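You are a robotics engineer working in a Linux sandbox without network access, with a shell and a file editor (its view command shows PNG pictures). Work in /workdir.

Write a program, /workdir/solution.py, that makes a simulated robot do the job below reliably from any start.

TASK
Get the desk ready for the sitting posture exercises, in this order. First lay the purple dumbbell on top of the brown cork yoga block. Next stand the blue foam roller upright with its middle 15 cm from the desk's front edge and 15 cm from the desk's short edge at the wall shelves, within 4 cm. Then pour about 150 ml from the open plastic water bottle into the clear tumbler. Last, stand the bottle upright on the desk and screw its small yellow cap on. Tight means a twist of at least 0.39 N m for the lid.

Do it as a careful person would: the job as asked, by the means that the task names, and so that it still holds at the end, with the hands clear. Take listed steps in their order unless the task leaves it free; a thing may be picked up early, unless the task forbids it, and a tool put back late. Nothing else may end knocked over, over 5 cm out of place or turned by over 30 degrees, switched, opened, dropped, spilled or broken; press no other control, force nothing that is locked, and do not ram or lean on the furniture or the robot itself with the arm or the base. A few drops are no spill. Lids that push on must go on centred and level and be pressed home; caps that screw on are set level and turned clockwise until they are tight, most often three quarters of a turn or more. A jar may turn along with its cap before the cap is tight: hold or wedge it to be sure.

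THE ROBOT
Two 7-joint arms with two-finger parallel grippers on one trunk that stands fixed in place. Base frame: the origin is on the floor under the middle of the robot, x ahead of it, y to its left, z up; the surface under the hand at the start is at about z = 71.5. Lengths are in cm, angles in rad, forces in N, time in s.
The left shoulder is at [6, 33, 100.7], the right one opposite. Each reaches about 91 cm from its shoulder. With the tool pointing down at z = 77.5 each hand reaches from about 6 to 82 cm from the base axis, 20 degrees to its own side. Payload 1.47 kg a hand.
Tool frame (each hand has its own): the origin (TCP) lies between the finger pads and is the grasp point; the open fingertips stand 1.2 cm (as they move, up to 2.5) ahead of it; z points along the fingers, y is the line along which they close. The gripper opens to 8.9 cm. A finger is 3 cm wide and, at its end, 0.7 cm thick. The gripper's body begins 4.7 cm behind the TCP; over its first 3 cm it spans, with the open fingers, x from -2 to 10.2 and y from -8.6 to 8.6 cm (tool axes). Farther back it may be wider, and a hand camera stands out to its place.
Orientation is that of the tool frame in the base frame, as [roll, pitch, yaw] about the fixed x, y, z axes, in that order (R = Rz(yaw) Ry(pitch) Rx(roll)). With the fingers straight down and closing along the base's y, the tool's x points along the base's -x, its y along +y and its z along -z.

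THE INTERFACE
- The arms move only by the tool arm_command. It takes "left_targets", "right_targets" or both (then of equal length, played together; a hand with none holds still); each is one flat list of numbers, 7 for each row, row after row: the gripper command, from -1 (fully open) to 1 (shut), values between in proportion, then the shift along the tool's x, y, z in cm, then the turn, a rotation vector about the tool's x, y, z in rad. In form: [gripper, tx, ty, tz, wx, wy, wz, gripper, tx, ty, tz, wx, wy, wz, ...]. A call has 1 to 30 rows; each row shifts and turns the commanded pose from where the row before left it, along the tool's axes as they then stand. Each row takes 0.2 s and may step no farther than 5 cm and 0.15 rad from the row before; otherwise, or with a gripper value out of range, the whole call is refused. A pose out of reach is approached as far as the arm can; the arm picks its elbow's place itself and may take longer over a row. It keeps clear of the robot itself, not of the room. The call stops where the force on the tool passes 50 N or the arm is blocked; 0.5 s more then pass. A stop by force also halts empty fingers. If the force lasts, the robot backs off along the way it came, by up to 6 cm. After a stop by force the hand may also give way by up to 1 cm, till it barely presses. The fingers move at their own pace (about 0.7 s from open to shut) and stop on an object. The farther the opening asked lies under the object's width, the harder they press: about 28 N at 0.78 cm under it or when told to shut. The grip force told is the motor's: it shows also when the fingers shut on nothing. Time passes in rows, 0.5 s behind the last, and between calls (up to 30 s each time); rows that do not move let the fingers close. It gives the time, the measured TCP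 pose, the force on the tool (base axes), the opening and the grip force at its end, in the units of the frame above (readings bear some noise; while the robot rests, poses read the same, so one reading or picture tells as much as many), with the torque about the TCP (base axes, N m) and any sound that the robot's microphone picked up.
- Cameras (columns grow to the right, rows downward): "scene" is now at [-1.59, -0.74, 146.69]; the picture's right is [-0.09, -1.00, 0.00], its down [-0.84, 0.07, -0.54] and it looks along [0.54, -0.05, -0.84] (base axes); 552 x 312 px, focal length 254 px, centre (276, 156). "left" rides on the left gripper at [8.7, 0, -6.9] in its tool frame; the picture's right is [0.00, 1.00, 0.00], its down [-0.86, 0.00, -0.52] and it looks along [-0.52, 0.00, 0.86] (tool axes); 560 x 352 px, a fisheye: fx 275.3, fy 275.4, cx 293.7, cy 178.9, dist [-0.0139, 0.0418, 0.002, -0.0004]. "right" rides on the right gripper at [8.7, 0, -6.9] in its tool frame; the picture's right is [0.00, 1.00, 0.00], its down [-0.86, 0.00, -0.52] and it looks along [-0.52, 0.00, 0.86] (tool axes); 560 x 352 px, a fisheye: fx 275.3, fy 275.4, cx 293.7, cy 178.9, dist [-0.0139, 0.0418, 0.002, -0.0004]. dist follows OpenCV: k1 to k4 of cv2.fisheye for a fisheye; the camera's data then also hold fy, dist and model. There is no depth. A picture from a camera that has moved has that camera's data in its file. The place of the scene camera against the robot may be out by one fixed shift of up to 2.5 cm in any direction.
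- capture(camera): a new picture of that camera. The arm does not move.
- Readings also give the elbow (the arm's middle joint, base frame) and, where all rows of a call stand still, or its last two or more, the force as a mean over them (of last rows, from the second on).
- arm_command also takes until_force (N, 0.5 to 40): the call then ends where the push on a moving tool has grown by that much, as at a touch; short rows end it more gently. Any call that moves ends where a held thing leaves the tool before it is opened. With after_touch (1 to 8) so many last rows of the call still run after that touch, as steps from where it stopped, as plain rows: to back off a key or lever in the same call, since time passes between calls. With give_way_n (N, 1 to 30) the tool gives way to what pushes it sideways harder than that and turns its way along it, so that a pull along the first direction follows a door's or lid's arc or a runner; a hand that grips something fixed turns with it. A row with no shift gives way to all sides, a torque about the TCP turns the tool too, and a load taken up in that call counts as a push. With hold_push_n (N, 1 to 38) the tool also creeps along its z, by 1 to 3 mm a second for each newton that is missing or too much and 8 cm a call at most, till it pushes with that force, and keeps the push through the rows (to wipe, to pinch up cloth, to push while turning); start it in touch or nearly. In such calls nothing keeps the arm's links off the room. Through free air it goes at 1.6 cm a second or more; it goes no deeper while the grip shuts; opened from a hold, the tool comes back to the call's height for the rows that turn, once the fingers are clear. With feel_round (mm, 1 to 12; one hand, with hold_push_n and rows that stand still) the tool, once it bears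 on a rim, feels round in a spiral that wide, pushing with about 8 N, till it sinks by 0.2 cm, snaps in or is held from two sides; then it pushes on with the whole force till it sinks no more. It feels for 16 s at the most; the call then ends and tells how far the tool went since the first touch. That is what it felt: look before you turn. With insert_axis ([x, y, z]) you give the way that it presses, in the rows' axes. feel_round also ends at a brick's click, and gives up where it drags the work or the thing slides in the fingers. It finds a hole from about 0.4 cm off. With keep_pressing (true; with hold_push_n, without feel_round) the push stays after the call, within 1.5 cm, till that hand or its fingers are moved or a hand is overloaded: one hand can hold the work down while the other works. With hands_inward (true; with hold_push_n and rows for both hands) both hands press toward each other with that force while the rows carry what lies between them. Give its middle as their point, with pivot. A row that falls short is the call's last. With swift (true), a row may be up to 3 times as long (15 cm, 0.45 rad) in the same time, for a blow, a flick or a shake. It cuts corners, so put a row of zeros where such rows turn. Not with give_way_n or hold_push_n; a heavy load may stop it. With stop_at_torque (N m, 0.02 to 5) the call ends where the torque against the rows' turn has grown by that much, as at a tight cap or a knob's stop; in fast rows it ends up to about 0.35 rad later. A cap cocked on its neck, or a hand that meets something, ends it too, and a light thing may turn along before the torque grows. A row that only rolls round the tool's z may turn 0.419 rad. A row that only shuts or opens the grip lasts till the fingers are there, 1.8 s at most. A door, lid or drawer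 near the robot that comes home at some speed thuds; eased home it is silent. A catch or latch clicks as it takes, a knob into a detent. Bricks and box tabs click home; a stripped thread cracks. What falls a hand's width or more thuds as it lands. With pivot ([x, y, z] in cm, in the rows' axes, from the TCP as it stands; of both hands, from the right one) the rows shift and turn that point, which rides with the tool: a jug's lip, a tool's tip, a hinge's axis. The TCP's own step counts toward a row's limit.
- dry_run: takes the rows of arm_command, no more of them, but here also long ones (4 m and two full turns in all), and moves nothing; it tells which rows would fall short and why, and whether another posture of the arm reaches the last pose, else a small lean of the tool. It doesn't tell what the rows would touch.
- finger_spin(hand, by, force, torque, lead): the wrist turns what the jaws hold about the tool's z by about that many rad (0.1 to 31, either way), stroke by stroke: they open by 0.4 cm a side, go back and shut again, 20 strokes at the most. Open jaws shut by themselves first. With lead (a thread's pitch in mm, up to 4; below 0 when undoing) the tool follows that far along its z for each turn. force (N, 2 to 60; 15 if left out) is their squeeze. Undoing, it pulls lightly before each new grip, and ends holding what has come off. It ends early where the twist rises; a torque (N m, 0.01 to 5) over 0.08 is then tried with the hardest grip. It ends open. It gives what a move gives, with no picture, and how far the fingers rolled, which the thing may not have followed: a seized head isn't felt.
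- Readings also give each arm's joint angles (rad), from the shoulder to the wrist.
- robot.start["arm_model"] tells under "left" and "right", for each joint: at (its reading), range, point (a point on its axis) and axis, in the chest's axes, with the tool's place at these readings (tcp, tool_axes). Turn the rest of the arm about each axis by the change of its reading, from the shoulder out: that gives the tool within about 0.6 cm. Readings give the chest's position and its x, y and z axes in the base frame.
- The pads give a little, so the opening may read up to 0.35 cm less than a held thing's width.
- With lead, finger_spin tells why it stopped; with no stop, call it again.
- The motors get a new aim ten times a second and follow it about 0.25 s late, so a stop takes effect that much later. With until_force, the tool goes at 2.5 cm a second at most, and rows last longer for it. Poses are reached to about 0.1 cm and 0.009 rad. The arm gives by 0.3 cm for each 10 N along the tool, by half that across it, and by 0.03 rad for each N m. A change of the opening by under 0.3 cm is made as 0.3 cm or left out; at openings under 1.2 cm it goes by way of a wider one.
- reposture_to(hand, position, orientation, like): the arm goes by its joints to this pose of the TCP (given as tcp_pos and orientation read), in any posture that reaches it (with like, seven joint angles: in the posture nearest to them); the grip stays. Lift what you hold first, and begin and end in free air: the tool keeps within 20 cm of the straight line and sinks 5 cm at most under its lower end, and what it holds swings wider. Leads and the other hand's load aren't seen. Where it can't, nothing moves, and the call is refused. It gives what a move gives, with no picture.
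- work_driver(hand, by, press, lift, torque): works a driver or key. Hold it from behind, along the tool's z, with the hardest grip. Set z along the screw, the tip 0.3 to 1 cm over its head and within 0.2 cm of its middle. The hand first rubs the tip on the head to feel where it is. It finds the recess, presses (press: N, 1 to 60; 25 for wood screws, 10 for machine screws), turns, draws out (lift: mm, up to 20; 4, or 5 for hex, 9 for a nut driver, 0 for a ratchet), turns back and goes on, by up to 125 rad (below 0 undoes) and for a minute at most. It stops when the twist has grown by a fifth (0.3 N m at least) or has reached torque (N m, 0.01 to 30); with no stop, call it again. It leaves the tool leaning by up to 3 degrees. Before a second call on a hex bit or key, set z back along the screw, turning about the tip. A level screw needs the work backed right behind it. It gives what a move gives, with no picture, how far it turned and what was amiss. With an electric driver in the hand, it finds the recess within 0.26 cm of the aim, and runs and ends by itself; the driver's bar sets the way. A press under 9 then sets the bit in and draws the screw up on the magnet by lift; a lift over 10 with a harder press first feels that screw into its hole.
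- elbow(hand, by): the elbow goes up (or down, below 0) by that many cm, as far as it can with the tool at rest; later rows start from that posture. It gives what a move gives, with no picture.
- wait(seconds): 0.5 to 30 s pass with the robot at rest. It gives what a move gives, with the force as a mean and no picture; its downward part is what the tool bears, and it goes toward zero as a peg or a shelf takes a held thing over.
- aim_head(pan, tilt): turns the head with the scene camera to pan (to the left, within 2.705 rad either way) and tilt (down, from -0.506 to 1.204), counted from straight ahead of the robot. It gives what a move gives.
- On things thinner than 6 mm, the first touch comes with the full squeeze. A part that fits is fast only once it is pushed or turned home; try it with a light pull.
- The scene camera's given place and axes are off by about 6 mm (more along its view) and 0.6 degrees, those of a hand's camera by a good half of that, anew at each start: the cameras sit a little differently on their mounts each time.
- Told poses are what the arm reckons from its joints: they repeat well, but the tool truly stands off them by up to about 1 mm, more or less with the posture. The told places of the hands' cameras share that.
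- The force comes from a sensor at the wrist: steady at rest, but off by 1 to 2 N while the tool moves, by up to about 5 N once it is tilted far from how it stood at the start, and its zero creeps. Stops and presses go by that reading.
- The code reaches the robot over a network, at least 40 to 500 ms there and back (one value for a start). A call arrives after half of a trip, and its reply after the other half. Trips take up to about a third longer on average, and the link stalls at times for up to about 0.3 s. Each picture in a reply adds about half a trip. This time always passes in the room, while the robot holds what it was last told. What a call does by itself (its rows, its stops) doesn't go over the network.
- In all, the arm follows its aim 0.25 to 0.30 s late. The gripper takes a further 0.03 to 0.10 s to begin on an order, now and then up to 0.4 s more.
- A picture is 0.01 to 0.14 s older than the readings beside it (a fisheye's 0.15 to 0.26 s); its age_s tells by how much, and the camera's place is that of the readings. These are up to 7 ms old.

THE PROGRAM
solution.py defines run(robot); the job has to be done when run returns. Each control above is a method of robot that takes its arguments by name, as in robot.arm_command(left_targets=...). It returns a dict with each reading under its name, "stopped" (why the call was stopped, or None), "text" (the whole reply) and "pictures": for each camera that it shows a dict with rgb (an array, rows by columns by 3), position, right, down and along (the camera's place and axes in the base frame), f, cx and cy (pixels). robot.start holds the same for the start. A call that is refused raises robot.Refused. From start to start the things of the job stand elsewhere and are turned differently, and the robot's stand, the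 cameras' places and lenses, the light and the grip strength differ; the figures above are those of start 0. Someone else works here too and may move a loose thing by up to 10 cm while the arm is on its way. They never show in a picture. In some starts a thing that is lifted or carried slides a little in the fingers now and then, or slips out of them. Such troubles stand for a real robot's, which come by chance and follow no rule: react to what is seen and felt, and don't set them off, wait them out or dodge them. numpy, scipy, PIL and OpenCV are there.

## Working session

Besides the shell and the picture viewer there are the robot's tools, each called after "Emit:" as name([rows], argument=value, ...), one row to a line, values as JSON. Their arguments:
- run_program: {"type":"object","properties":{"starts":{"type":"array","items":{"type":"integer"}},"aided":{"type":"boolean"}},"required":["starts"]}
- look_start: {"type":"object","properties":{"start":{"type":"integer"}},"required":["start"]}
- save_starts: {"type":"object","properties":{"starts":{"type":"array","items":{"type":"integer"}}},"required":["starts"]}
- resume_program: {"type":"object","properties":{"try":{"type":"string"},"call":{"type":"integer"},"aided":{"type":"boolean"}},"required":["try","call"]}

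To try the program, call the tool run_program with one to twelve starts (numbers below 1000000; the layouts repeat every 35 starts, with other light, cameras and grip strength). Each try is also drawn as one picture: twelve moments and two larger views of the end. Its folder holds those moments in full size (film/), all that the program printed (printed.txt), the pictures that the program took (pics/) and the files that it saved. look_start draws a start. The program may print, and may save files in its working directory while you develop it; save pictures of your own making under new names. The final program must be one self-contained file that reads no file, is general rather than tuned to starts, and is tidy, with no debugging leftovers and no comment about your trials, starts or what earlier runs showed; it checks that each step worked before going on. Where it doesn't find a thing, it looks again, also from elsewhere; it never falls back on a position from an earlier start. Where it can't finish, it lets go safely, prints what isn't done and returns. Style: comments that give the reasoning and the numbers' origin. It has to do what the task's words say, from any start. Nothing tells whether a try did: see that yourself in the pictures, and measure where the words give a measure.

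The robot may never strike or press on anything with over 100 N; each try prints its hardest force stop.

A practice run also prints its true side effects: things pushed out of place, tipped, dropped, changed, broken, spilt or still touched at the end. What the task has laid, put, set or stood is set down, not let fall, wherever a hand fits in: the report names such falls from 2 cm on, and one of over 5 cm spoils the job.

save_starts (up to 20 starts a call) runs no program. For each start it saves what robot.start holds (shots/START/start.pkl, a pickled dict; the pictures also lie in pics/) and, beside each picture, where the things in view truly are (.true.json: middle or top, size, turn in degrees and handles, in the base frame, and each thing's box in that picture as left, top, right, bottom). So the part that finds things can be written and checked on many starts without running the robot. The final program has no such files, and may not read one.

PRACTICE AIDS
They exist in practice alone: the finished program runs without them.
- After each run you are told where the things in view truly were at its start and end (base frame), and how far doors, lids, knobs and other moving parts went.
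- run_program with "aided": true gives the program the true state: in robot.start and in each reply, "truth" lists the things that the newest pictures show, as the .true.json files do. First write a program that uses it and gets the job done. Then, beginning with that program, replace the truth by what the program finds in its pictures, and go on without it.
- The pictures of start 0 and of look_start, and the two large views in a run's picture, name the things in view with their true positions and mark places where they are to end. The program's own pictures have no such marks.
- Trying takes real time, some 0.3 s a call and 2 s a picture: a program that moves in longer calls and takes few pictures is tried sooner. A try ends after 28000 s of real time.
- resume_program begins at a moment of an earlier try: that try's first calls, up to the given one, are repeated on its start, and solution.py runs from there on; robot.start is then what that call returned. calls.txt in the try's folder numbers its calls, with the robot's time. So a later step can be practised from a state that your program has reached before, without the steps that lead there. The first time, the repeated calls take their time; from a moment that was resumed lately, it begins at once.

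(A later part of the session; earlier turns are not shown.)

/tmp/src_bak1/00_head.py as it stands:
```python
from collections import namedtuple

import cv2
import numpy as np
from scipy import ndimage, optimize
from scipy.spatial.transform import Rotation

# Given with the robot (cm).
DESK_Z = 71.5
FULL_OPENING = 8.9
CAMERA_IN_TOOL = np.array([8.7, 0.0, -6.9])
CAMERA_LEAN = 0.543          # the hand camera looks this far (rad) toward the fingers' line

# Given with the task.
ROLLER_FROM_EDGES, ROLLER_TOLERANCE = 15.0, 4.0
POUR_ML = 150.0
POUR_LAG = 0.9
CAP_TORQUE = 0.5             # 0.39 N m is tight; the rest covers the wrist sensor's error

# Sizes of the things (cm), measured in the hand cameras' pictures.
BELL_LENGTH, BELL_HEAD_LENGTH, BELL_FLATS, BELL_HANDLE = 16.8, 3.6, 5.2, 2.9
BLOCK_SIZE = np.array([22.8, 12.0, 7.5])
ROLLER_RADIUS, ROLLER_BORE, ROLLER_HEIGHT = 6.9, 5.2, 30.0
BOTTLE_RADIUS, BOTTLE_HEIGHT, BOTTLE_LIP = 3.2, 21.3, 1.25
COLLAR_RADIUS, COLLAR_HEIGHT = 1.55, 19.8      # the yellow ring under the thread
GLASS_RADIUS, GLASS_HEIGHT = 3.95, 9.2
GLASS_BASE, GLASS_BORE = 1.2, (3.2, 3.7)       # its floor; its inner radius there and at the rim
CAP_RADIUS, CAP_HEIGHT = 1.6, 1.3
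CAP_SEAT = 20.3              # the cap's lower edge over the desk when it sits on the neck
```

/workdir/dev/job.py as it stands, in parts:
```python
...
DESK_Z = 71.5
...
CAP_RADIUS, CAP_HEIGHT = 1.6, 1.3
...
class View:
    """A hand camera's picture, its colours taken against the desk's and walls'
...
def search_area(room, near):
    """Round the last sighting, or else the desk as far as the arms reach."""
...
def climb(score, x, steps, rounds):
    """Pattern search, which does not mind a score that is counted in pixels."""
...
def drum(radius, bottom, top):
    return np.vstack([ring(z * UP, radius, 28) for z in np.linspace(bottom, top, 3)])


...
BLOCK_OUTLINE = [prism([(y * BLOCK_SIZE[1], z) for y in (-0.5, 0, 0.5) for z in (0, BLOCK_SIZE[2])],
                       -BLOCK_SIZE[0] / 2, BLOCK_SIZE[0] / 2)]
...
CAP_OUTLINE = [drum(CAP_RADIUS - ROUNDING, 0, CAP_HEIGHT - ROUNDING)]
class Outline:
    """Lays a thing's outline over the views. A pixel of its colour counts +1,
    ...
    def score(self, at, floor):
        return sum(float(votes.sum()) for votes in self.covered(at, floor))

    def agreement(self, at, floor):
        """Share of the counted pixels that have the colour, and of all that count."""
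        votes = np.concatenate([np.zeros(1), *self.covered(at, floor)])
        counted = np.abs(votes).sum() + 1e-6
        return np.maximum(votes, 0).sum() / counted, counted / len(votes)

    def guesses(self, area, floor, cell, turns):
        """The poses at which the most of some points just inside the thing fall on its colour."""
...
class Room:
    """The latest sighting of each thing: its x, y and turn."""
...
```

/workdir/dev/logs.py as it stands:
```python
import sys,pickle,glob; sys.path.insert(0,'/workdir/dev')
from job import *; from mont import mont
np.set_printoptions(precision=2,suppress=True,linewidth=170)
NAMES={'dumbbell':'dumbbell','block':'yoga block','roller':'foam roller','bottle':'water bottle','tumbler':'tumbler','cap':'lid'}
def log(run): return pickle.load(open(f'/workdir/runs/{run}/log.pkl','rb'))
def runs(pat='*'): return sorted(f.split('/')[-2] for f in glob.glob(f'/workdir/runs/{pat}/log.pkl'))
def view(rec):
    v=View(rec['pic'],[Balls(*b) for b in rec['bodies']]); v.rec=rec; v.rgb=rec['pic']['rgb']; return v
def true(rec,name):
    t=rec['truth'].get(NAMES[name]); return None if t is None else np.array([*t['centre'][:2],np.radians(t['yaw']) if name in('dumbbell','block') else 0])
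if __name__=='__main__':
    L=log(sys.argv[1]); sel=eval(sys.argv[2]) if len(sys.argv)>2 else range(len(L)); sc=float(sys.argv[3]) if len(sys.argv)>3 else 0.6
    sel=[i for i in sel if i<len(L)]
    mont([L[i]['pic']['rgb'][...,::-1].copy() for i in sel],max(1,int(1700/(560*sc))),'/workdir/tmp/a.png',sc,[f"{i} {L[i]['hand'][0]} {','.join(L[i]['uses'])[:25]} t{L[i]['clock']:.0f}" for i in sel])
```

View /workdir/tmp/a.png

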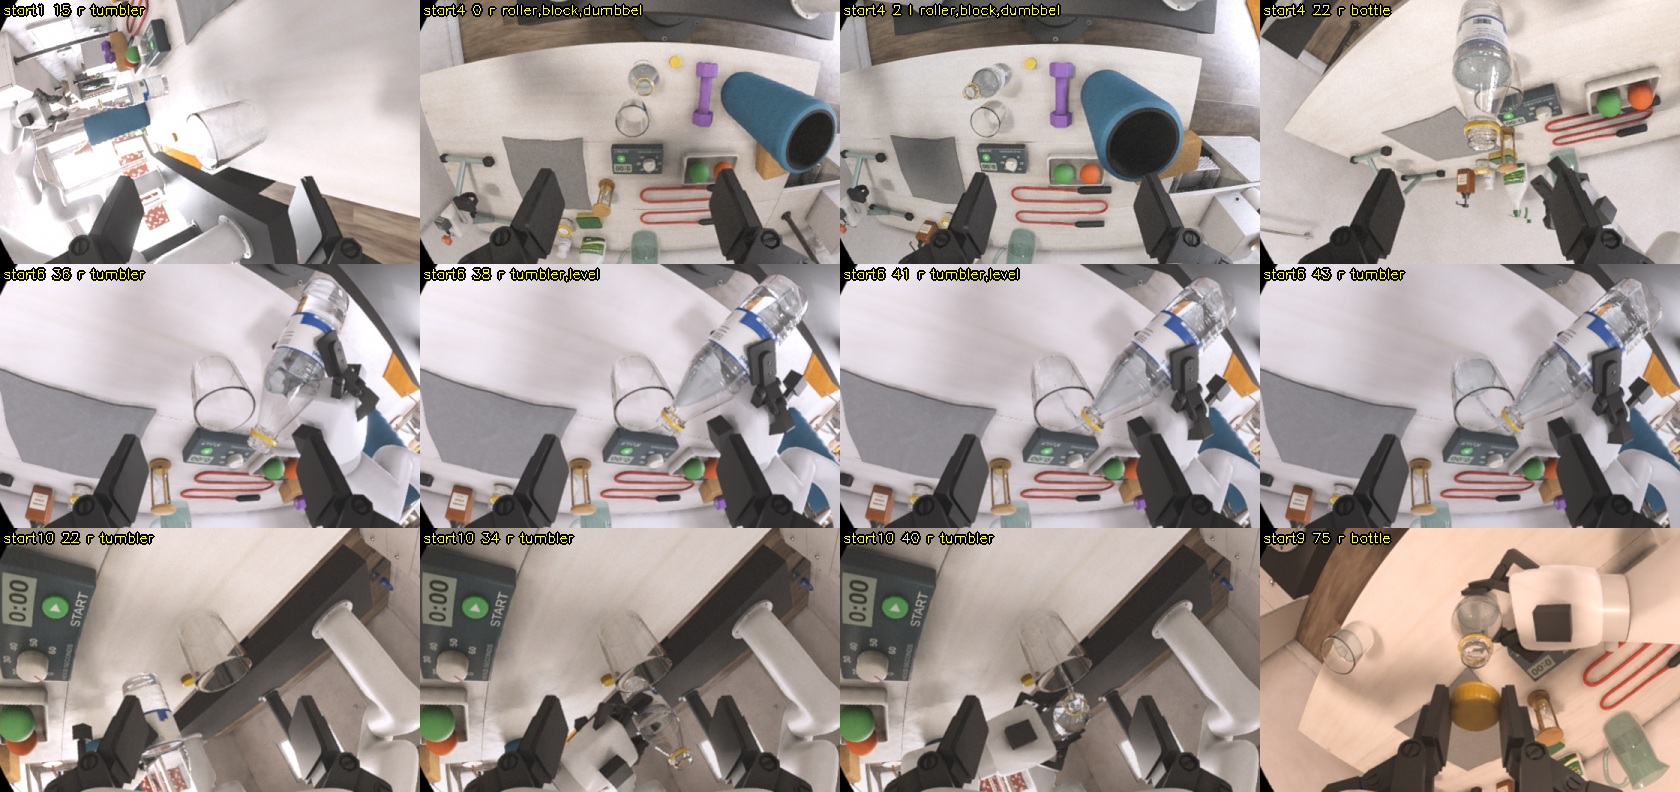

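```bash
cd /workdir/dev; cat > t10.py <<'E'
from logs import *
L=log('025_start4'); V=[view(x) for x in L[:4]]
room=Room(); room.corner=L[4]['corner']; print(room.corner)
area=search_area(room,None); area[1][0]=min(area[1][0],room.corner[0]+35)
o=Outline(V,View.yellow,CAP_OUTLINE)
for g in o.guesses(area,DESK_Z,0.5,False):
    at,sc=climb(lambda at:o.score(at,DESK_Z),g,(0.5,0.5,0),6); print(g,at,sc,o.agreement(at,DESK_Z),Outline(V,View.yellow,[drum(2*CAP_RADIUS,0,CAP_HEIGHT)]).agreement(at,DESK_Z))
    for v in V:
        o1=Outline([v],View.yellow,CAP_OUTLINE); a1,s1=climb(lambda at:o1.score(at,DESK_Z),g,(0.5,0.5,0),6); print('    ',a1,s1,o1.agreement(a1,DESK_Z))
for i,j in ((8,9),(21,22)):
    L=log('025_start5'); V=[view(L[i]),view(L[j])]; at=true(L[j],'block')
    for vs in (V,V[:1],V[1:]):
        o=Outline(vs,View.cork,BLOCK_OUTLINE); a1,s1=climb(lambda at:o.score(at,DESK_Z),at,(1,1,0.1),6); print(at,a1,s1,o.agreement(a1,DESK_Z))
E
python3 t10.py; python3 pt.py '025*' all
```

```text
[23.91 45.48]
[28.91 -4.52  0.  ] [28.66 -4.82  0.  ] 281.19737243652344 (np.float64(0.6976980785745633), np.float64(0.9432080013980613)) (np.float64(0.18043601869110015), np.float64(0.9756414527236855))
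     [28.5  -5.24  0.  ] 166.02633666992188 (np.float64(0.9431206187248854), np.float64(0.9050127586815139))
     [28.47 -4.89  0.  ] 23.654075622558594 (np.float64(0.5804010618337968), np.float64(0.8969542461478187))
     [29.07 -4.43  0.  ] 150.195068359375 (np.float64(0.9075395690290581), np.float64(0.8945172328616855))
     [28.97 -4.11  0.  ] 106.18547058105469 (np.float64(0.8444313838673227), np.float64(0.8858968195138361))
[32.41  0.98  0.  ] [30.91  3.98  0.  ] 0.0 (np.float64(0.0), np.float64(1.3458950201884251e-09)) (np.float64(0.00178111599531366), np.float64(0.28750056708500554))
     [31.41  3.48  0.  ] 0.0 (np.float64(0.0), np.float64(4.95049504950495e-09))
     [30.41  3.48  0.  ] 0.0 (np.float64(0.0), np.float64(6.622516556291391e-09))
     [32.41  3.48  0.  ] 0.0 (np.float64(0.0), np.float64(4.739336492890995e-09))
     [31.91  2.48  0.  ] 0.0 (np.float64(0.0), np.float64(5.376344086021505e-09))
[34.91  0.98  0.  ] [35.72  3.48  0.  ] -160.56803631782532 (np.float64(0.0), np.float64(0.22488520257089117)) (np.float64(0.003932956555398127), np.float64(0.4243481091750934))
     [34.91  3.45  0.  ] -6.4355621337890625 (np.float64(0.0), np.float64(0.03283450456821675))
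     [34.35  0.98  0.  ] -107.97956085205078 (np.float64(0.03927776597780195), np.float64(0.8194762386130353))
     [35.16  3.62  0.  ] 0.0 (np.float64(0.0), np.float64(4.9019607843137254e-09))
     [36.91  2.98  0.  ] 0.0 (np.float64(0.0), np.float64(5.555555555555555e-09))
[ 35.41 -33.52   0.  ] [ 35.41 -34.05   0.  ] -633.3527908325195 (np.float64(0.00195388869407154), np.float64(0.9752108909763091)) (np.float64(0.0004617519178159968), np.float64(0.9931806404192189))
     [ 34.88 -33.8    0.  ] -184.0 (np.float64(0.0), np.float64(0.9945946))
     [ 35.41 -34.02   0.  ] -201.0 (np.float64(0.0), np.float64(0.9950495099009901))
     [ 35.91 -33.58   0.  ] -150.0 (np.float64(0.0), np.float64(0.9933774900662251))
     [ 35.41 -34.02   0.  ] -90.35279083251953 (np.float64(0.013382045962484936), np.float64(0.8517201918949862))
[81.4  29.4   3.05] [81.12 29.37  3.06] 6063.327392578125 (np.float64(0.7547627302778769), np.float64(0.1888341441507017))
[81.4  29.4   3.05] [81.12 29.34  3.06] 3983.99755859375 (np.float64(0.7403441438177241), np.float64(0.14509743575143308))
[81.4  29.4   3.05] [81.4  29.49  3.08] 2124.102294921875 (np.float64(0.8000967627266073), np.float64(0.606933385338462))
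[81.4  29.4   3.05] [80.96 29.4   3.09] 9778.915771484375 (np.float64(0.8078873391731318), np.float64(0.25253513808482675))
[81.4  29.4   3.05] [80.9  29.34  3.11] 7395.3544921875 (np.float64(0.8127171699174525), np.float64(0.20359430201226417))
[81.4  29.4   3.05] [80.96 30.52  3.04] 2597.62890625 (np.float64(0.8436081036032205), np.float64(0.8460003208329291))
('block', 'lay_du l') 28 none 12 med 1.22 max 4.26 yaw 12.6 q  t 0.1
       025_start1 8 None None
       025_start10 8 None None
       025_start2 8 None None
       025_start2 13 [  1.49  -1.1  -11.17] None
       025_start2 22 [ 1.16 -0.16  6.77] None
       025_start2 28 None None
       025_start4 13 [-0.2  -1.87 -0.01] None
       025_start5 8 None None
       025_start5 13 [1.26 0.47 7.68] None
       025_start5 21 None None
       025_start5 26 None None
       025_start5 32 None None
       025_start5 37 [ 1.59  1.32 12.55] None
       025_start5 43 None None
       025_start5 54 None None
       025_start5 59 [-1.36  0.85 -1.1 ] None
       025_start5 60 None None
       025_start6 8 [-1.99  3.77 -1.19] None
       025_start9 8 None None
('block', 'lay_du r') 28 none 9 med 1.41 max 2.42 yaw 16.7 q  t 0.1
       025_start11 10 [0.64 1.5  0.18] None
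       025_start2 11 None None
       025_start2 12 [1.31 2.04 0.18] None
       025_start2 20 None None
       025_start2 21 None None
       025_start4 14 [-0.67  1.37  2.  ] None
       025_start5 11 None None
       025_start5 12 None None
       025_start5 24 None None
       025_start5 25 [ 0.23 -0.98 16.75] None
       025_start5 33 [-0.57  1.5  -0.83] None
       025_start5 35 None None
       025_start5 36 [-0.19  1.55 -2.92] None
       025_start5 44 [-0.19  1.5  -2.08] None
       025_start5 46 None None
       025_start5 57 None None
('block', 'pour l') 16 none 13 med 0.76 max 0.84 yaw 8.9 q  t 0.1
       025_start1 18 None None
       025_start1 19 None None
       025_start10 45 None None
       025_start4 25 None None
       025_start4 26 None None
       025_start4 33 None None
       025_start4 34 None None
       025_start4 41 None None
       025_start4 42 None None
       025_start4 49 None None
       025_start4 50 None None
       025_start4 59 None None
       025_start4 60 None None
       025_start6 48 [-0.49 -0.69 -8.88] None
('block', 'pour r') 16 none 2 med 1.72 max 2.40 yaw 14.5 q  t 0.1
       025_start1 16 [ 2.15  0.82 -2.01] None
       025_start1 17 [1.5  1.76 3.72] None
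       025_start10 42 None None
       025_start4 24 [ 0.36  1.93 -8.15] None
       025_start4 32 [-0.16  1.74 -3.16] None
       025_start4 39 [-1.66  0.38  4.76] None
       025_start4 40 [  1.11   1.79 -14.46] None
       025_start4 47 [-1.28  0.43 10.02] None
       025_start4 48 None None
       025_start4 58 [  0.17   2.02 -13.21] None
       025_start6 46 [0.92 2.22 0.21] None
('block', 'survey') 8 none 0 med 0.94 max 1.30 yaw 5.8 q  t 0.8
('bottle', 'lay_du l') 16 none 0 med 0.26 max 0.80 yaw 0.0 q [0.1  0.12 0.17] t 0.0
('bottle', 'lay_du r') 16 none 3 med 0.24 max 0.43 yaw 0.0 q [0.07 0.09 0.14] t 0.0
       025_start5 25 None 0.03
       025_start5 36 None 0.03
       025_start5 47 None 0.03
('bottle', 'pour l') 37 none 1 med 0.32 max 1.20 yaw 0.0 q [0.08 0.11 0.26] t 0.0
       025_start4 26 [-0.14  1.14  0.  ] 0.23458656668663025
       025_start4 34 [-0.14  1.19  0.  ] 0.20885662734508514
       025_start4 42 [-0.06  1.18  0.  ] 0.21330681443214417
       025_start4 50 [-0.01  1.19  0.  ] 0.1581840068101883
       025_start4 60 [-0.09  1.17  0.  ] 0.19679312407970428
       025_start6 48 None 0.03
('bottle', 'pour r') 29 none 1 med 0.52 max 29.74 yaw 0.0 q [0.04 0.12 0.17] t 0.0
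       025_start10 42 None 0.03
       025_start10 43 [24.84 16.36  0.  ] 0.044642239809036255
       025_start4 22 [ 6.4  -0.96  0.  ] 0.1401027888059616
       025_start4 30 [ 6.25 -0.88  0.  ] 0.2677035927772522
       025_start4 38 [ 6.15 -1.32  0.  ] 0.13784480094909668
       025_start4 46 [ 5.82 -1.46  0.  ] 0.25701892375946045
       025_start4 56 [6.85 0.12 0.  ] 0.18302004039287567
('bottle', 'screw_ l') 16 none 0 med 0.28 max 0.76 yaw 0.0 q [0.06 0.08 0.27] t 0.0
('bottle', 'screw_ r') 12 none 0 med 0.27 max 9.00 yaw 0.0 q [0.04 0.06 0.14] t 0.0
       025_start9 75 [ 3.24 -3.7   0.  ] 0.054728392511606216
       025_start9 77 [ 5.81 -6.87  0.  ] 0.08929324895143509
('bottle', 'survey') 8 none 0 med 0.28 max 0.68 yaw 0.0 q [0.13 0.15 0.21] t 0.3
('cap', 'lay_du l') 18 none 3 med 0.13 max 0.60 yaw 0.0 q  t 0.1
       025_start11 12 None None
       025_start4 5 None None
       025_start4 7 None None
('cap', 'lay_du r') 19 none 2 med 0.32 max 0.67 yaw 0.0 q  t 0.1
       025_start4 4 None None
       025_start4 6 None None
('cap', 'pour l') 16 none 0 med 0.56 max 0.83 yaw 0.0 q  t 0.0
('cap', 'pour r') 25 none 10 med 0.37 max 0.53 yaw 0.0 q  t 0.0
       025_start10 42 None None
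       025_start10 43 None None
       025_start10 46 None None
       025_start4 24 None None
       025_start4 32 None None
       025_start4 40 None None
       025_start4 48 None None
       025_start4 51 None None
       025_start4 58 None None
       025_start6 45 None None
('cap', 'screw_ l') 3 none 0 med 0.21 max 0.21 yaw 0.0 q  t 0.0
('cap', 'screw_ r') 15 none 0 med 0.27 max 0.71 yaw 0.0 q  t 0.0
('cap', 'survey') 8 none 1 med 0.23 max 0.46 yaw 0.0 q  t 0.4
       025_start4 3 None None
('corner', 'survey') 8 none 0 med 0.52 max 0.70 yaw 0.0 q  t 0.1
('dumbbell', 'lay_du l') 80 none 4 med 0.27 max 5.57 yaw 8.8 q  t 0.3
       025_start2 18 [ 5.55 -0.43 -1.41] None
       025_start2 24 [-0.26 -0.86 -6.85] None
       025_start2 27 [ 5.5  -0.39  0.03] None
       025_start5 14 None None
       025_start5 26 [ 1.21 -0.49 -2.25] None
       025_start5 27 [ 1.3  -1.29 -8.84] None
       025_start5 28 [ 0.81 -1.19 -5.59] None
       025_start5 38 None None
       025_start5 49 None None
       025_start5 60 None None
('dumbbell', 'lay_du r') 17 none 4 med 0.34 max 1.33 yaw 1.8 q  t 0.2
       025_start5 24 [ 1.3  -0.25  1.1 ] None
       025_start5 25 None None
       025_start5 36 None None
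       025_start5 47 None None
       025_start5 58 None None
('dumbbell', 'pour l') 16 none 7 med 0.52 max 1.87 yaw 9.0 q  t 0.2
       025_start1 18 [ 1.54  1.07 -0.39] None
       025_start1 19 [ 0.88  0.51 -0.29] None
       025_start4 25 None None
       025_start4 26 None None
       025_start4 33 None None
       025_start4 34 None None
       025_start4 42 None None
       025_start4 50 None None
       025_start4 60 None None
       025_start6 47 [-1.08 -0.64  9.  ] None
('dumbbell', 'pour r') 16 none 0 med 1.78 max 13.83 yaw 34.2 q  t 0.2
       025_start1 16 [1.58 1.16 0.46] None
       025_start1 17 [ 1.54  1.49 -0.29] None
       025_start10 43 [ 8.24 11.11 -2.27] None
       025_start4 24 [-2.64  0.14 20.42] None
       025_start4 32 [  2.98   0.55 -29.08] None
       025_start4 40 [  3.69   0.46 -33.67] None
       025_start4 48 [-1.42  0.74 10.01] None
       025_start4 58 [  3.64   0.46 -34.24] None
       025_start6 45 [ 7.73  9.81 -4.3 ] None
       025_start6 46 [ 0.33  1.37 -0.58] None
('dumbbell', 'survey') 8 none 0 med 0.24 max 0.56 yaw 1.4 q  t 2.1
('roller', 'lay_du l') 16 none 0 med 0.18 max 0.61 yaw 0.0 q  t 0.1
('roller', 'lay_du r') 16 none 1 med 0.82 max 1.34 yaw 0.0 q  t 0.1
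       025_start11 10 [-0.11  1.14  0.  ] None
       025_start2 11 [0.46 0.89 0.  ] None
       025_start2 12 [0.46 1.26 0.  ] None
       025_start2 20 [0.51 0.93 0.  ] None
       025_start2 21 [0.46 1.07 0.  ] None
       025_start5 36 [-0.04  1.01  0.  ] None
       025_start5 47 [0.06 1.01 0.  ] None
       025_start5 57 None None
('roller', 'pour l') 16 none 0 med 0.41 max 0.73 yaw 0.0 q  t 0.1
('roller', 'pour r') 16 none 3 med 1.38 max 1.70 yaw 0.0 q  t 0.1
       025_start1 16 [0.47 1.   0.  ] None
       025_start1 17 [0.38 1.56 0.  ] None
       025_start10 42 None None
       025_start10 43 None None
       025_start4 23 [-0.14  1.37  0.  ] None
       025_start4 24 [-0.66  1.37  0.  ] None
       025_start4 32 [-0.7   1.54  0.  ] None
       025_start4 40 [-0.66  1.5   0.  ] None
       025_start4 48 [-0.66  1.5   0.  ] None
       025_start4 58 [-0.8   1.31  0.  ] None
       025_start6 45 [-0.1   1.23  0.  ] None
       025_start6 46 None None
('roller', 'stand_ l') 28 none 0 med 0.29 max 0.54 yaw 0.0 q  t 0.1
('roller', 'survey') 8 none 0 med 0.19 max 0.43 yaw 0.0 q  t 0.5
('tumbler', 'lay_du l') 16 none 3 med 0.52 max 1.04 yaw 0.0 q [0.04 0.05 0.14] t 0.0
       025_start11 12 None 0.03
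       025_start2 14 [-0.02 -1.04  0.  ] 0.13876065611839294
       025_start5 27 None 0.03
       025_start5 38 [-0.18  1.02  0.  ] 0.03950389474630356
       025_start5 60 None 0.03
('tumbler', 'lay_du r') 16 none 0 med 0.31 max 0.53 yaw 0.0 q [0.43 0.6  0.74] t 0.0
('tumbler', 'pour l') 40 none 2 med 0.35 max 1.14 yaw 0.0 q [0.06 0.18 0.72] t 0.0
       025_start1 19 None 0.03
       025_start4 26 [-0.35  0.99  0.  ] 0.7662651538848877
       025_start4 34 [-0.35  1.08  0.  ] 0.7466647028923035
       025_start4 42 [-0.26  1.09  0.  ] 0.8015881180763245
       025_start4 50 [-0.24  1.08  0.  ] 0.7364403009414673
       025_start4 60 [-0.3   1.06  0.  ] 0.8083117008209229
       025_start6 77 None 0.03
('tumbler', 'pour r') 186 none 17 med 0.27 max 19.74 yaw 0.0 q [0.04 0.26 0.83] t 0.0
       025_start1 15 None 0.03
       025_start10 22 None 0.03
       025_start10 24 None 0.03
       025_start10 26 None 0.03
       025_start10 28 None 0.03
       025_start10 30 None 0.03
       025_start10 32 None 0.03
       025_start10 34 None 0.03
       025_start10 37 None 0.03
       025_start10 38 None 0.03
       025_start10 39 None 0.03
       025_start10 40 [1.05 2.85 0.  ] 0.061956342309713364
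       025_start6 37 None 0.03
       025_start6 38 None 0.03
       025_start6 39 None 0.03
       025_start6 40 None 0.03
       025_start6 41 None 0.03
       025_start6 42 None 0.03
       025_start6 43 [-17.73   8.66   0.  ] 0.06573233008384705
('tumbler', 'survey') 8 none 0 med 0.35 max 0.43 yaw 0.0 q [0.6  0.72 0.88] t 0.4
```

```bash
cd /workdir; wc -l src/*.py; cat src/00_head.py src/10_geometry.py src/20_arm.py
```

```text
    32 src/00_head.py
    81 src/10_geometry.py
   196 src/20_arm.py
   194 src/30_plan.py
    91 src/40_rig.py
    88 src/50_view.py
   337 src/55_find.py
    53 src/60_room.py
   388 src/65_motions.py
   605 src/70_job.py
  2065 total
from collections import namedtuple
from contextlib import contextmanager

import cv2
import numpy as np
from scipy import ndimage, optimize
from scipy.spatial.transform import Rotation

# Given with the robot (cm).
DESK_Z = 71.5
FULL_OPENING = 8.9
CAMERA_IN_TOOL = np.array([8.7, 0.0, -6.9])
CAMERA_LEAN = 0.543          # the hand camera looks this far (rad) toward the fingers' line

# Given with the task.
ROLLER_FROM_EDGES, ROLLER_TOLERANCE = 15.0, 4.0
POUR_ML = 150.0
CAP_TORQUE = 0.5             # 0.39 N m is tight; the rest covers the wrist sensor's error

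# Sizes of the things (cm), measured in the hand cameras' pictures.
BELL_LENGTH, BELL_HEAD_LENGTH, BELL_FLATS, BELL_HANDLE = 16.8, 3.6, 5.2, 2.9
BLOCK_SIZE = np.array([22.8, 12.0, 7.5])
ROLLER_RADIUS, ROLLER_BORE, ROLLER_HEIGHT = 6.9, 5.2, 30.0
BOTTLE_RADIUS, BOTTLE_HEIGHT, BOTTLE_LIP = 3.2, 21.3, 1.25
COLLAR_RADIUS, COLLAR_HEIGHT = 1.55, 20.05     # the yellow ring under the thread
GLASS_RADIUS, GLASS_HEIGHT = 3.95, 9.2
GLASS_BASE, GLASS_BORE = 1.2, (3.2, 3.7)       # its floor; its inner radius there and at the rim
CAP_RADIUS, CAP_HEIGHT = 1.6, 1.3
CAP_SINK = 0.65              # how far the cap goes down over the lip before it is turned

GLASS_ML_PER_CM = 40.5       # the bottle's loss of weight against the rise in the tumbler
POUR_LAG = 0.9               # s that water still runs after a picture: its age, the link, the arm's delay
# ----------------------------------------------------------------------------
# Geometry helpers. All of them work on single values and on stacks.
# ----------------------------------------------------------------------------

UP = np.array([0.0, 0.0, 1.0])


    """This attempt at a step failed; a fresh one may work."""


class Trouble(Exception):
    """The job cannot go on; the message says why."""


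def norm(v):
    return np.linalg.norm(v, axis=-1)


def unit(v):
    v = np.asarray(v, float)
    return v / np.maximum(norm(v), 1e-12)[..., None]


def point(xy, z):
    xy = np.asarray(xy, float)[..., :2]
    shape = np.broadcast_shapes(xy.shape[:-1], np.shape(z))
    return np.concatenate([np.broadcast_to(xy, shape + (2,)),
                           np.broadcast_to(z, shape)[..., None]], -1)


def heading(angle):
    """Level unit vector at that angle from the base's x."""
    return np.stack([np.cos(angle), np.sin(angle), np.zeros_like(angle, float)], -1)


def wrap(angle, period=2 * np.pi):
    return (angle + period / 2) % period - period / 2


def turn(vector):
    """Rotation matrix of a rotation vector."""
    vector = np.asarray(vector, float)
    flat = Rotation.from_rotvec(vector.reshape(-1, 3).copy())
    return flat.as_matrix().reshape(vector.shape + (3,))


def turn_about(axis, angle):
    return turn(np.asarray(axis, float) * np.asarray(angle, float)[..., None])


def turn_between(a, b):
    """Rotation vector, in base axes, that takes orientation a to b."""
    m = b @ np.swapaxes(a, -1, -2)
    skew = np.stack([m[..., 2, 1] - m[..., 1, 2], m[..., 0, 2] - m[..., 2, 0],
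                     m[..., 1, 0] - m[..., 0, 1]], -1)
    angle = np.arctan2(norm(skew), np.trace(m, axis1=-2, axis2=-1) - 1)
    return unit(skew + 1e-12 * UP) * angle[..., None]


def apply(matrix, vector):
    return (matrix @ np.asarray(vector, float)[..., None])[..., 0]


def tool_frame(z, x):
    """Orientation with the fingers along z and the camera's side toward x."""
    z, x = np.broadcast_arrays(unit(z), np.asarray(x, float))
    x = unit(x - z * np.sum(x * z, -1, keepdims=True))
    return np.stack([x, np.cross(z, x), z], -1)


def fingers_down(angle):
    return tool_frame(-UP, heading(angle))


def chain_of_balls(a, b, radius_a, radius_b, count):
    return np.linspace([*a, radius_a], [*b, radius_b], count)


def ring(centre, radius, count=48):
    return centre + radius * heading(np.arange(count) * 2 * np.pi / count)
# ----------------------------------------------------------------------------
# The arms' kinematics and shape. The controller does not know the room, so
# every motion is played through on this model first.
# ----------------------------------------------------------------------------

# Balls (x, y, z, radius) that cover the right arm, link by link, from the
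# shoulder with all joints at zero (stretched upward); the left arm is its
# mirror image. Fitted to the arms' outlines in the cameras' pictures.
LINK_BALLS = [
    chain_of_balls((0, 0, -22), (0, 0, 0), 5.2, 5.5, 4),
    np.array([(0, 9, 0, 5.2), (0, 9, 10, 5.2), (0, 1, 12, 5.2), (0, 0, 21, 4.8)]),
    np.array([(0, 1, 27, 5.5), (5.2, 0, 29.3, 5.5)]),
    np.vstack([chain_of_balls((5.2, -8, 29.3), (-1.5, -8, 38), 4.5, 4.5, 3),
               chain_of_balls((-2.5, -1, 37), (-2.5, 0, 49), 5.0, 4.5, 4)]),
    chain_of_balls((-2.5, -1, 52), (-2.5, -7, 63.5), 4.4, 4.0, 4),
    np.array([(-2.5, 0.5, 63.5, 4.7), (-6.3, 0, 64.5, 4.7), (-10.1, 0, 64, 4.6),
              (-10.1, 0, 68, 4.4), (-10.1, 0, 72, 4.0)]),
]
LINK_SLACK = 1.2     # error of these balls and of the foreseen elbow, cm
HAND_SLACK = 0.4     # the hand's place is known much better
BASE, LINK, BODY, FINGER, LOAD = range(5)      # kinds of balls


def tip_reach(opening):
    """Fingertips ahead of the TCP: 1.2 cm open, 2.5 cm shut, on an arc between."""
    return 2.5 - 1.3 * (opening / FULL_OPENING) ** 2.6


def hand_balls(opening):
    """Balls in tool axes: the gripper's body with its camera, and its fingers."""
    body = [(8.7, 0, -7, 2.3), (5.5, 0, -10, 1.8), (-4, 0, -10.5, 2.4), (0, 0, -6.7, 2.2)]
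    fingers = []
    for side in (-1, 1):
        half, tip = side * opening / 2, tip_reach(opening)
        body += [(0, side * 1.5, -13.5, 3.9), (0, side * 2.2, -10, 3.5), (0, side * 2.5, -6.7, 2.2),
                 (0, half + side * 2.6, tip - 7.6, 1.8)]
        fingers += [(0, half + side * 1.2, tip - 4.6, 1.6), (0, half + side * 0.3, tip - 2.3, 1.4),
                    (0.9, half + side * 0.3, tip - 0.6, 0.7), (-0.9, half + side * 0.3, tip - 0.6, 0.7)]
    return np.array(body), np.array(fingers)


class Arm:
    def __init__(self, name, start):
        self.name = name
        self.side = 1 if name == "left" else -1
        model = start["arm_model"][name]
        chest, axes = np.array(start["chest position"]), np.array(start["chest axes"])
        self.low, self.high = np.array(model["range"]).T
        self.points = np.array(model["point"]) @ axes + chest
        self.axes = unit(np.array(model["axis"]) @ axes)
        # Turn the told model back to where all joints read zero.
        r, t = self.links(-np.array([model["at"]]))
        self.points, self.axes = apply(r[0], self.points) + t[0], apply(r[0], self.axes)
        self.tcp = r[0, 6] @ (np.array(model["tcp"]) @ axes + chest) + t[0, 6]
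        tool = np.array(model["tool_axes"]) @ axes
        self.tool = r[0, 6] @ tool_frame(tool[2], tool[0])
        self.shoulder = self.points[0]
        balls = np.vstack(LINK_BALLS)
        self.ball_link = np.repeat(np.arange(6), [len(b) for b in LINK_BALLS])
        self.ball_centre = self.shoulder + balls[:, :3] * [1, -self.side, 1]
        self.ball_radius = balls[:, 3] + LINK_SLACK

    def links(self, q):
        """Rotation and shift of each link for the postures q (n by 7)."""
        r, t = np.empty((len(q), 7, 3, 3)), np.empty((len(q), 7, 3))
        so_far, shift = np.eye(3), np.zeros(3)
        for i in range(7):
            k = np.cross(np.eye(3), self.axes[i])
            angle = q[:, i, None, None]
            own = np.eye(3) + np.sin(angle) * k + (1 - np.cos(angle)) * (k @ k)
            shift = shift + apply(so_far, self.points[i] - own @ self.points[i])
            so_far = so_far @ own
            r[:, i], t[:, i] = so_far, shift
        return r, t

    def pose(self, q):
        r, t = self.links(q)
        return r[:, 6] @ self.tcp + t[:, 6], r[:, 6] @ self.tool

    def follow(self, q, place, frame, rounds=2):
        """Least joint motion toward the poses, which is how the controller
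        picks the elbow. Also gives the miss, with 1 rad counted as 30 cm."""
        for done in range(rounds + 1):
            r, t = self.links(q)
            tcp = r[:, 6] @ self.tcp + t[:, 6]
            miss = np.hstack([place - tcp, 30 * turn_between(r[:, 6] @ self.tool, frame)])
            if done == rounds:
                return q, norm(miss)
            axes, pivots = apply(r, self.axes), apply(r, self.points) + t
            jt = np.concatenate([np.cross(axes, tcp[:, None] - pivots), 30 * axes], -1)
            step = apply(jt, np.linalg.solve(np.swapaxes(jt, 1, 2) @ jt + 0.3 * np.eye(6),
                                             miss[..., None])[..., 0])
            step /= np.maximum(1, np.abs(step).max(1, keepdims=True) / 0.5)
            q = np.clip(q + step, self.low + 0.08, self.high - 0.08)

    def guess(self, place, frame, rng):
        """A rough posture for each pose, with a random swivel of elbow and wrist."""
        n = len(place)
        wrist = place - 24.7 * frame[:, :, 2] - self.shoulder
        swivel = rng.uniform(-1.3, 1.3, n)
        return np.stack([-self.side * np.arctan2(wrist[:, 1], wrist[:, 0]) - swivel,
                         np.clip(norm(wrist) / 45 - 0.4, 0.3, 1.3) * rng.choice([-1, 1], n), swivel,
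                         np.clip(3.3 - norm(wrist) / 28, 0.6, 2.7), rng.uniform(-2.8, 2.8, n),
                         rng.uniform(0.0, 1.8, n), rng.uniform(-2.5, 2.5, n)], -1)

    def spare(self, q):
        """How far each posture is from the nearest joint limit."""
        return np.minimum(q - self.low, self.high - q).min(1)

    def balls(self, q, opening, load=None):
        """Centres (n by m by 3), radii and kinds of the balls round arm, hand and load."""
        r, t = self.links(q)
        body, fingers = hand_balls(opening)
        hand = np.vstack([body, fingers])
        kinds = ([BASE if link < 2 else LINK for link in self.ball_link]
                 + [BODY] * len(body) + [FINGER] * len(fingers))
        radii = np.concatenate([self.ball_radius, hand[:, 3] + HAND_SLACK])
        in_tool = np.broadcast_to(hand[:, :3], (len(q), len(hand), 3))
        if load is not None:
            load = np.broadcast_to(load, (len(q),) + load.shape[-2:])
            in_tool = np.concatenate([in_tool, load[..., :3]], 1)
            radii = np.concatenate([radii, load[0, :, 3] + HAND_SLACK])
            kinds += [LOAD] * load.shape[1]
        tcp, frame = r[:, 6] @ self.tcp + t[:, 6], r[:, 6] @ self.tool
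        centres = np.concatenate([apply(r[:, self.ball_link], self.ball_centre) + t[:, self.ball_link],
                                  tcp[:, None] + in_tool @ np.swapaxes(frame, 1, 2)], 1)
        return centres.astype(np.float32), radii.astype(np.float32), np.array(kinds)


class Post:
    """An upright cylinder that stands on the floor."""

    def __init__(self, xy, radius, top):
        self.x, self.y, self.radius, self.top = float(xy[0]), float(xy[1]), radius, top

    def distance(self, p):
        out = np.hypot(p[..., 0] - self.x, p[..., 1] - self.y) - self.radius
        return outside_distance(out, p[..., 2] - self.top)


class Box:
    def __init__(self, centre, size, yaw=0.0):
        self.centre, self.half = np.float32(centre), np.float32(size) / 2
        self.frame = np.float32(turn(UP * yaw))

    @classmethod
    def spanning(cls, low, high):
        return cls((np.array(low) + high) / 2, np.array(high) - low)

    def distance(self, p):
        out = np.abs((p - self.centre) @ self.frame) - self.half
        return outside_distance(outside_distance(out[..., 0], out[..., 1]), out[..., 2])


class Balls:
    def __init__(self, centres, radii):
        self.centres, self.radii = centres, radii

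    @classmethod
    def round(cls, arm, q, opening, load=None):
        centres, radii, _ = arm.balls(np.reshape(q, (1, 7)), opening, load)
        return cls(centres[0], radii)

    @classmethod
    def joined(cls, many):
        """One set for all, without the balls that stick out by less than 0.7 cm."""
        kept = many[0]
        for balls in many[1:]:
            new = kept.distance(balls.centres) + balls.radii > 0.7
            kept = cls(np.vstack([kept.centres, balls.centres[new]]), np.hstack([kept.radii, balls.radii[new]]))
        return kept

    def distance(self, p):
        flat, least = np.float32(p).reshape(-1, 3), []
        for part in np.array_split(flat, len(flat) // 2000 + 1):
            square = (part * part).sum(1)[:, None] - 2 * part @ self.centres.T + (self.centres ** 2).sum(1)
            least.append((np.sqrt(np.maximum(square, 0)) - self.radii).min(1))
        return np.concatenate(least).reshape(p.shape[:-1])


def outside_distance(a, b):
    return np.hypot(np.maximum(a, 0), np.maximum(b, 0)) + np.minimum(np.maximum(a, b), 0)


def clearance(arm, q, opening, obstacles, load=None, touch=()):
    """Least gap for each posture. Fingers and load may meet what touch names."""
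    centres, radii, kinds = arm.balls(q, opening, load)
    least = np.full(len(q), 99.0)
    for name, obstacle in obstacles.items():
        # The base and upper arm reach nothing but the other arm.
        use = ((kinds != BASE) | isinstance(obstacle, Balls)) & ((kinds < FINGER) | (name not in touch))
        least = np.minimum(least, (obstacle.distance(centres[:, use]) - radii[use]).min(1))
    # The hand against its own arm's base and upper arm.
    near, far = kinds == BASE, (kinds >= BODY) | (np.arange(len(kinds)) >= np.sum(arm.ball_link < 4))
    own = norm(centres[:, near, None] - centres[:, None, far]) - radii[near, None] - radii[far]
    return np.minimum(least, own.min((1, 2)) + 1.0)
```

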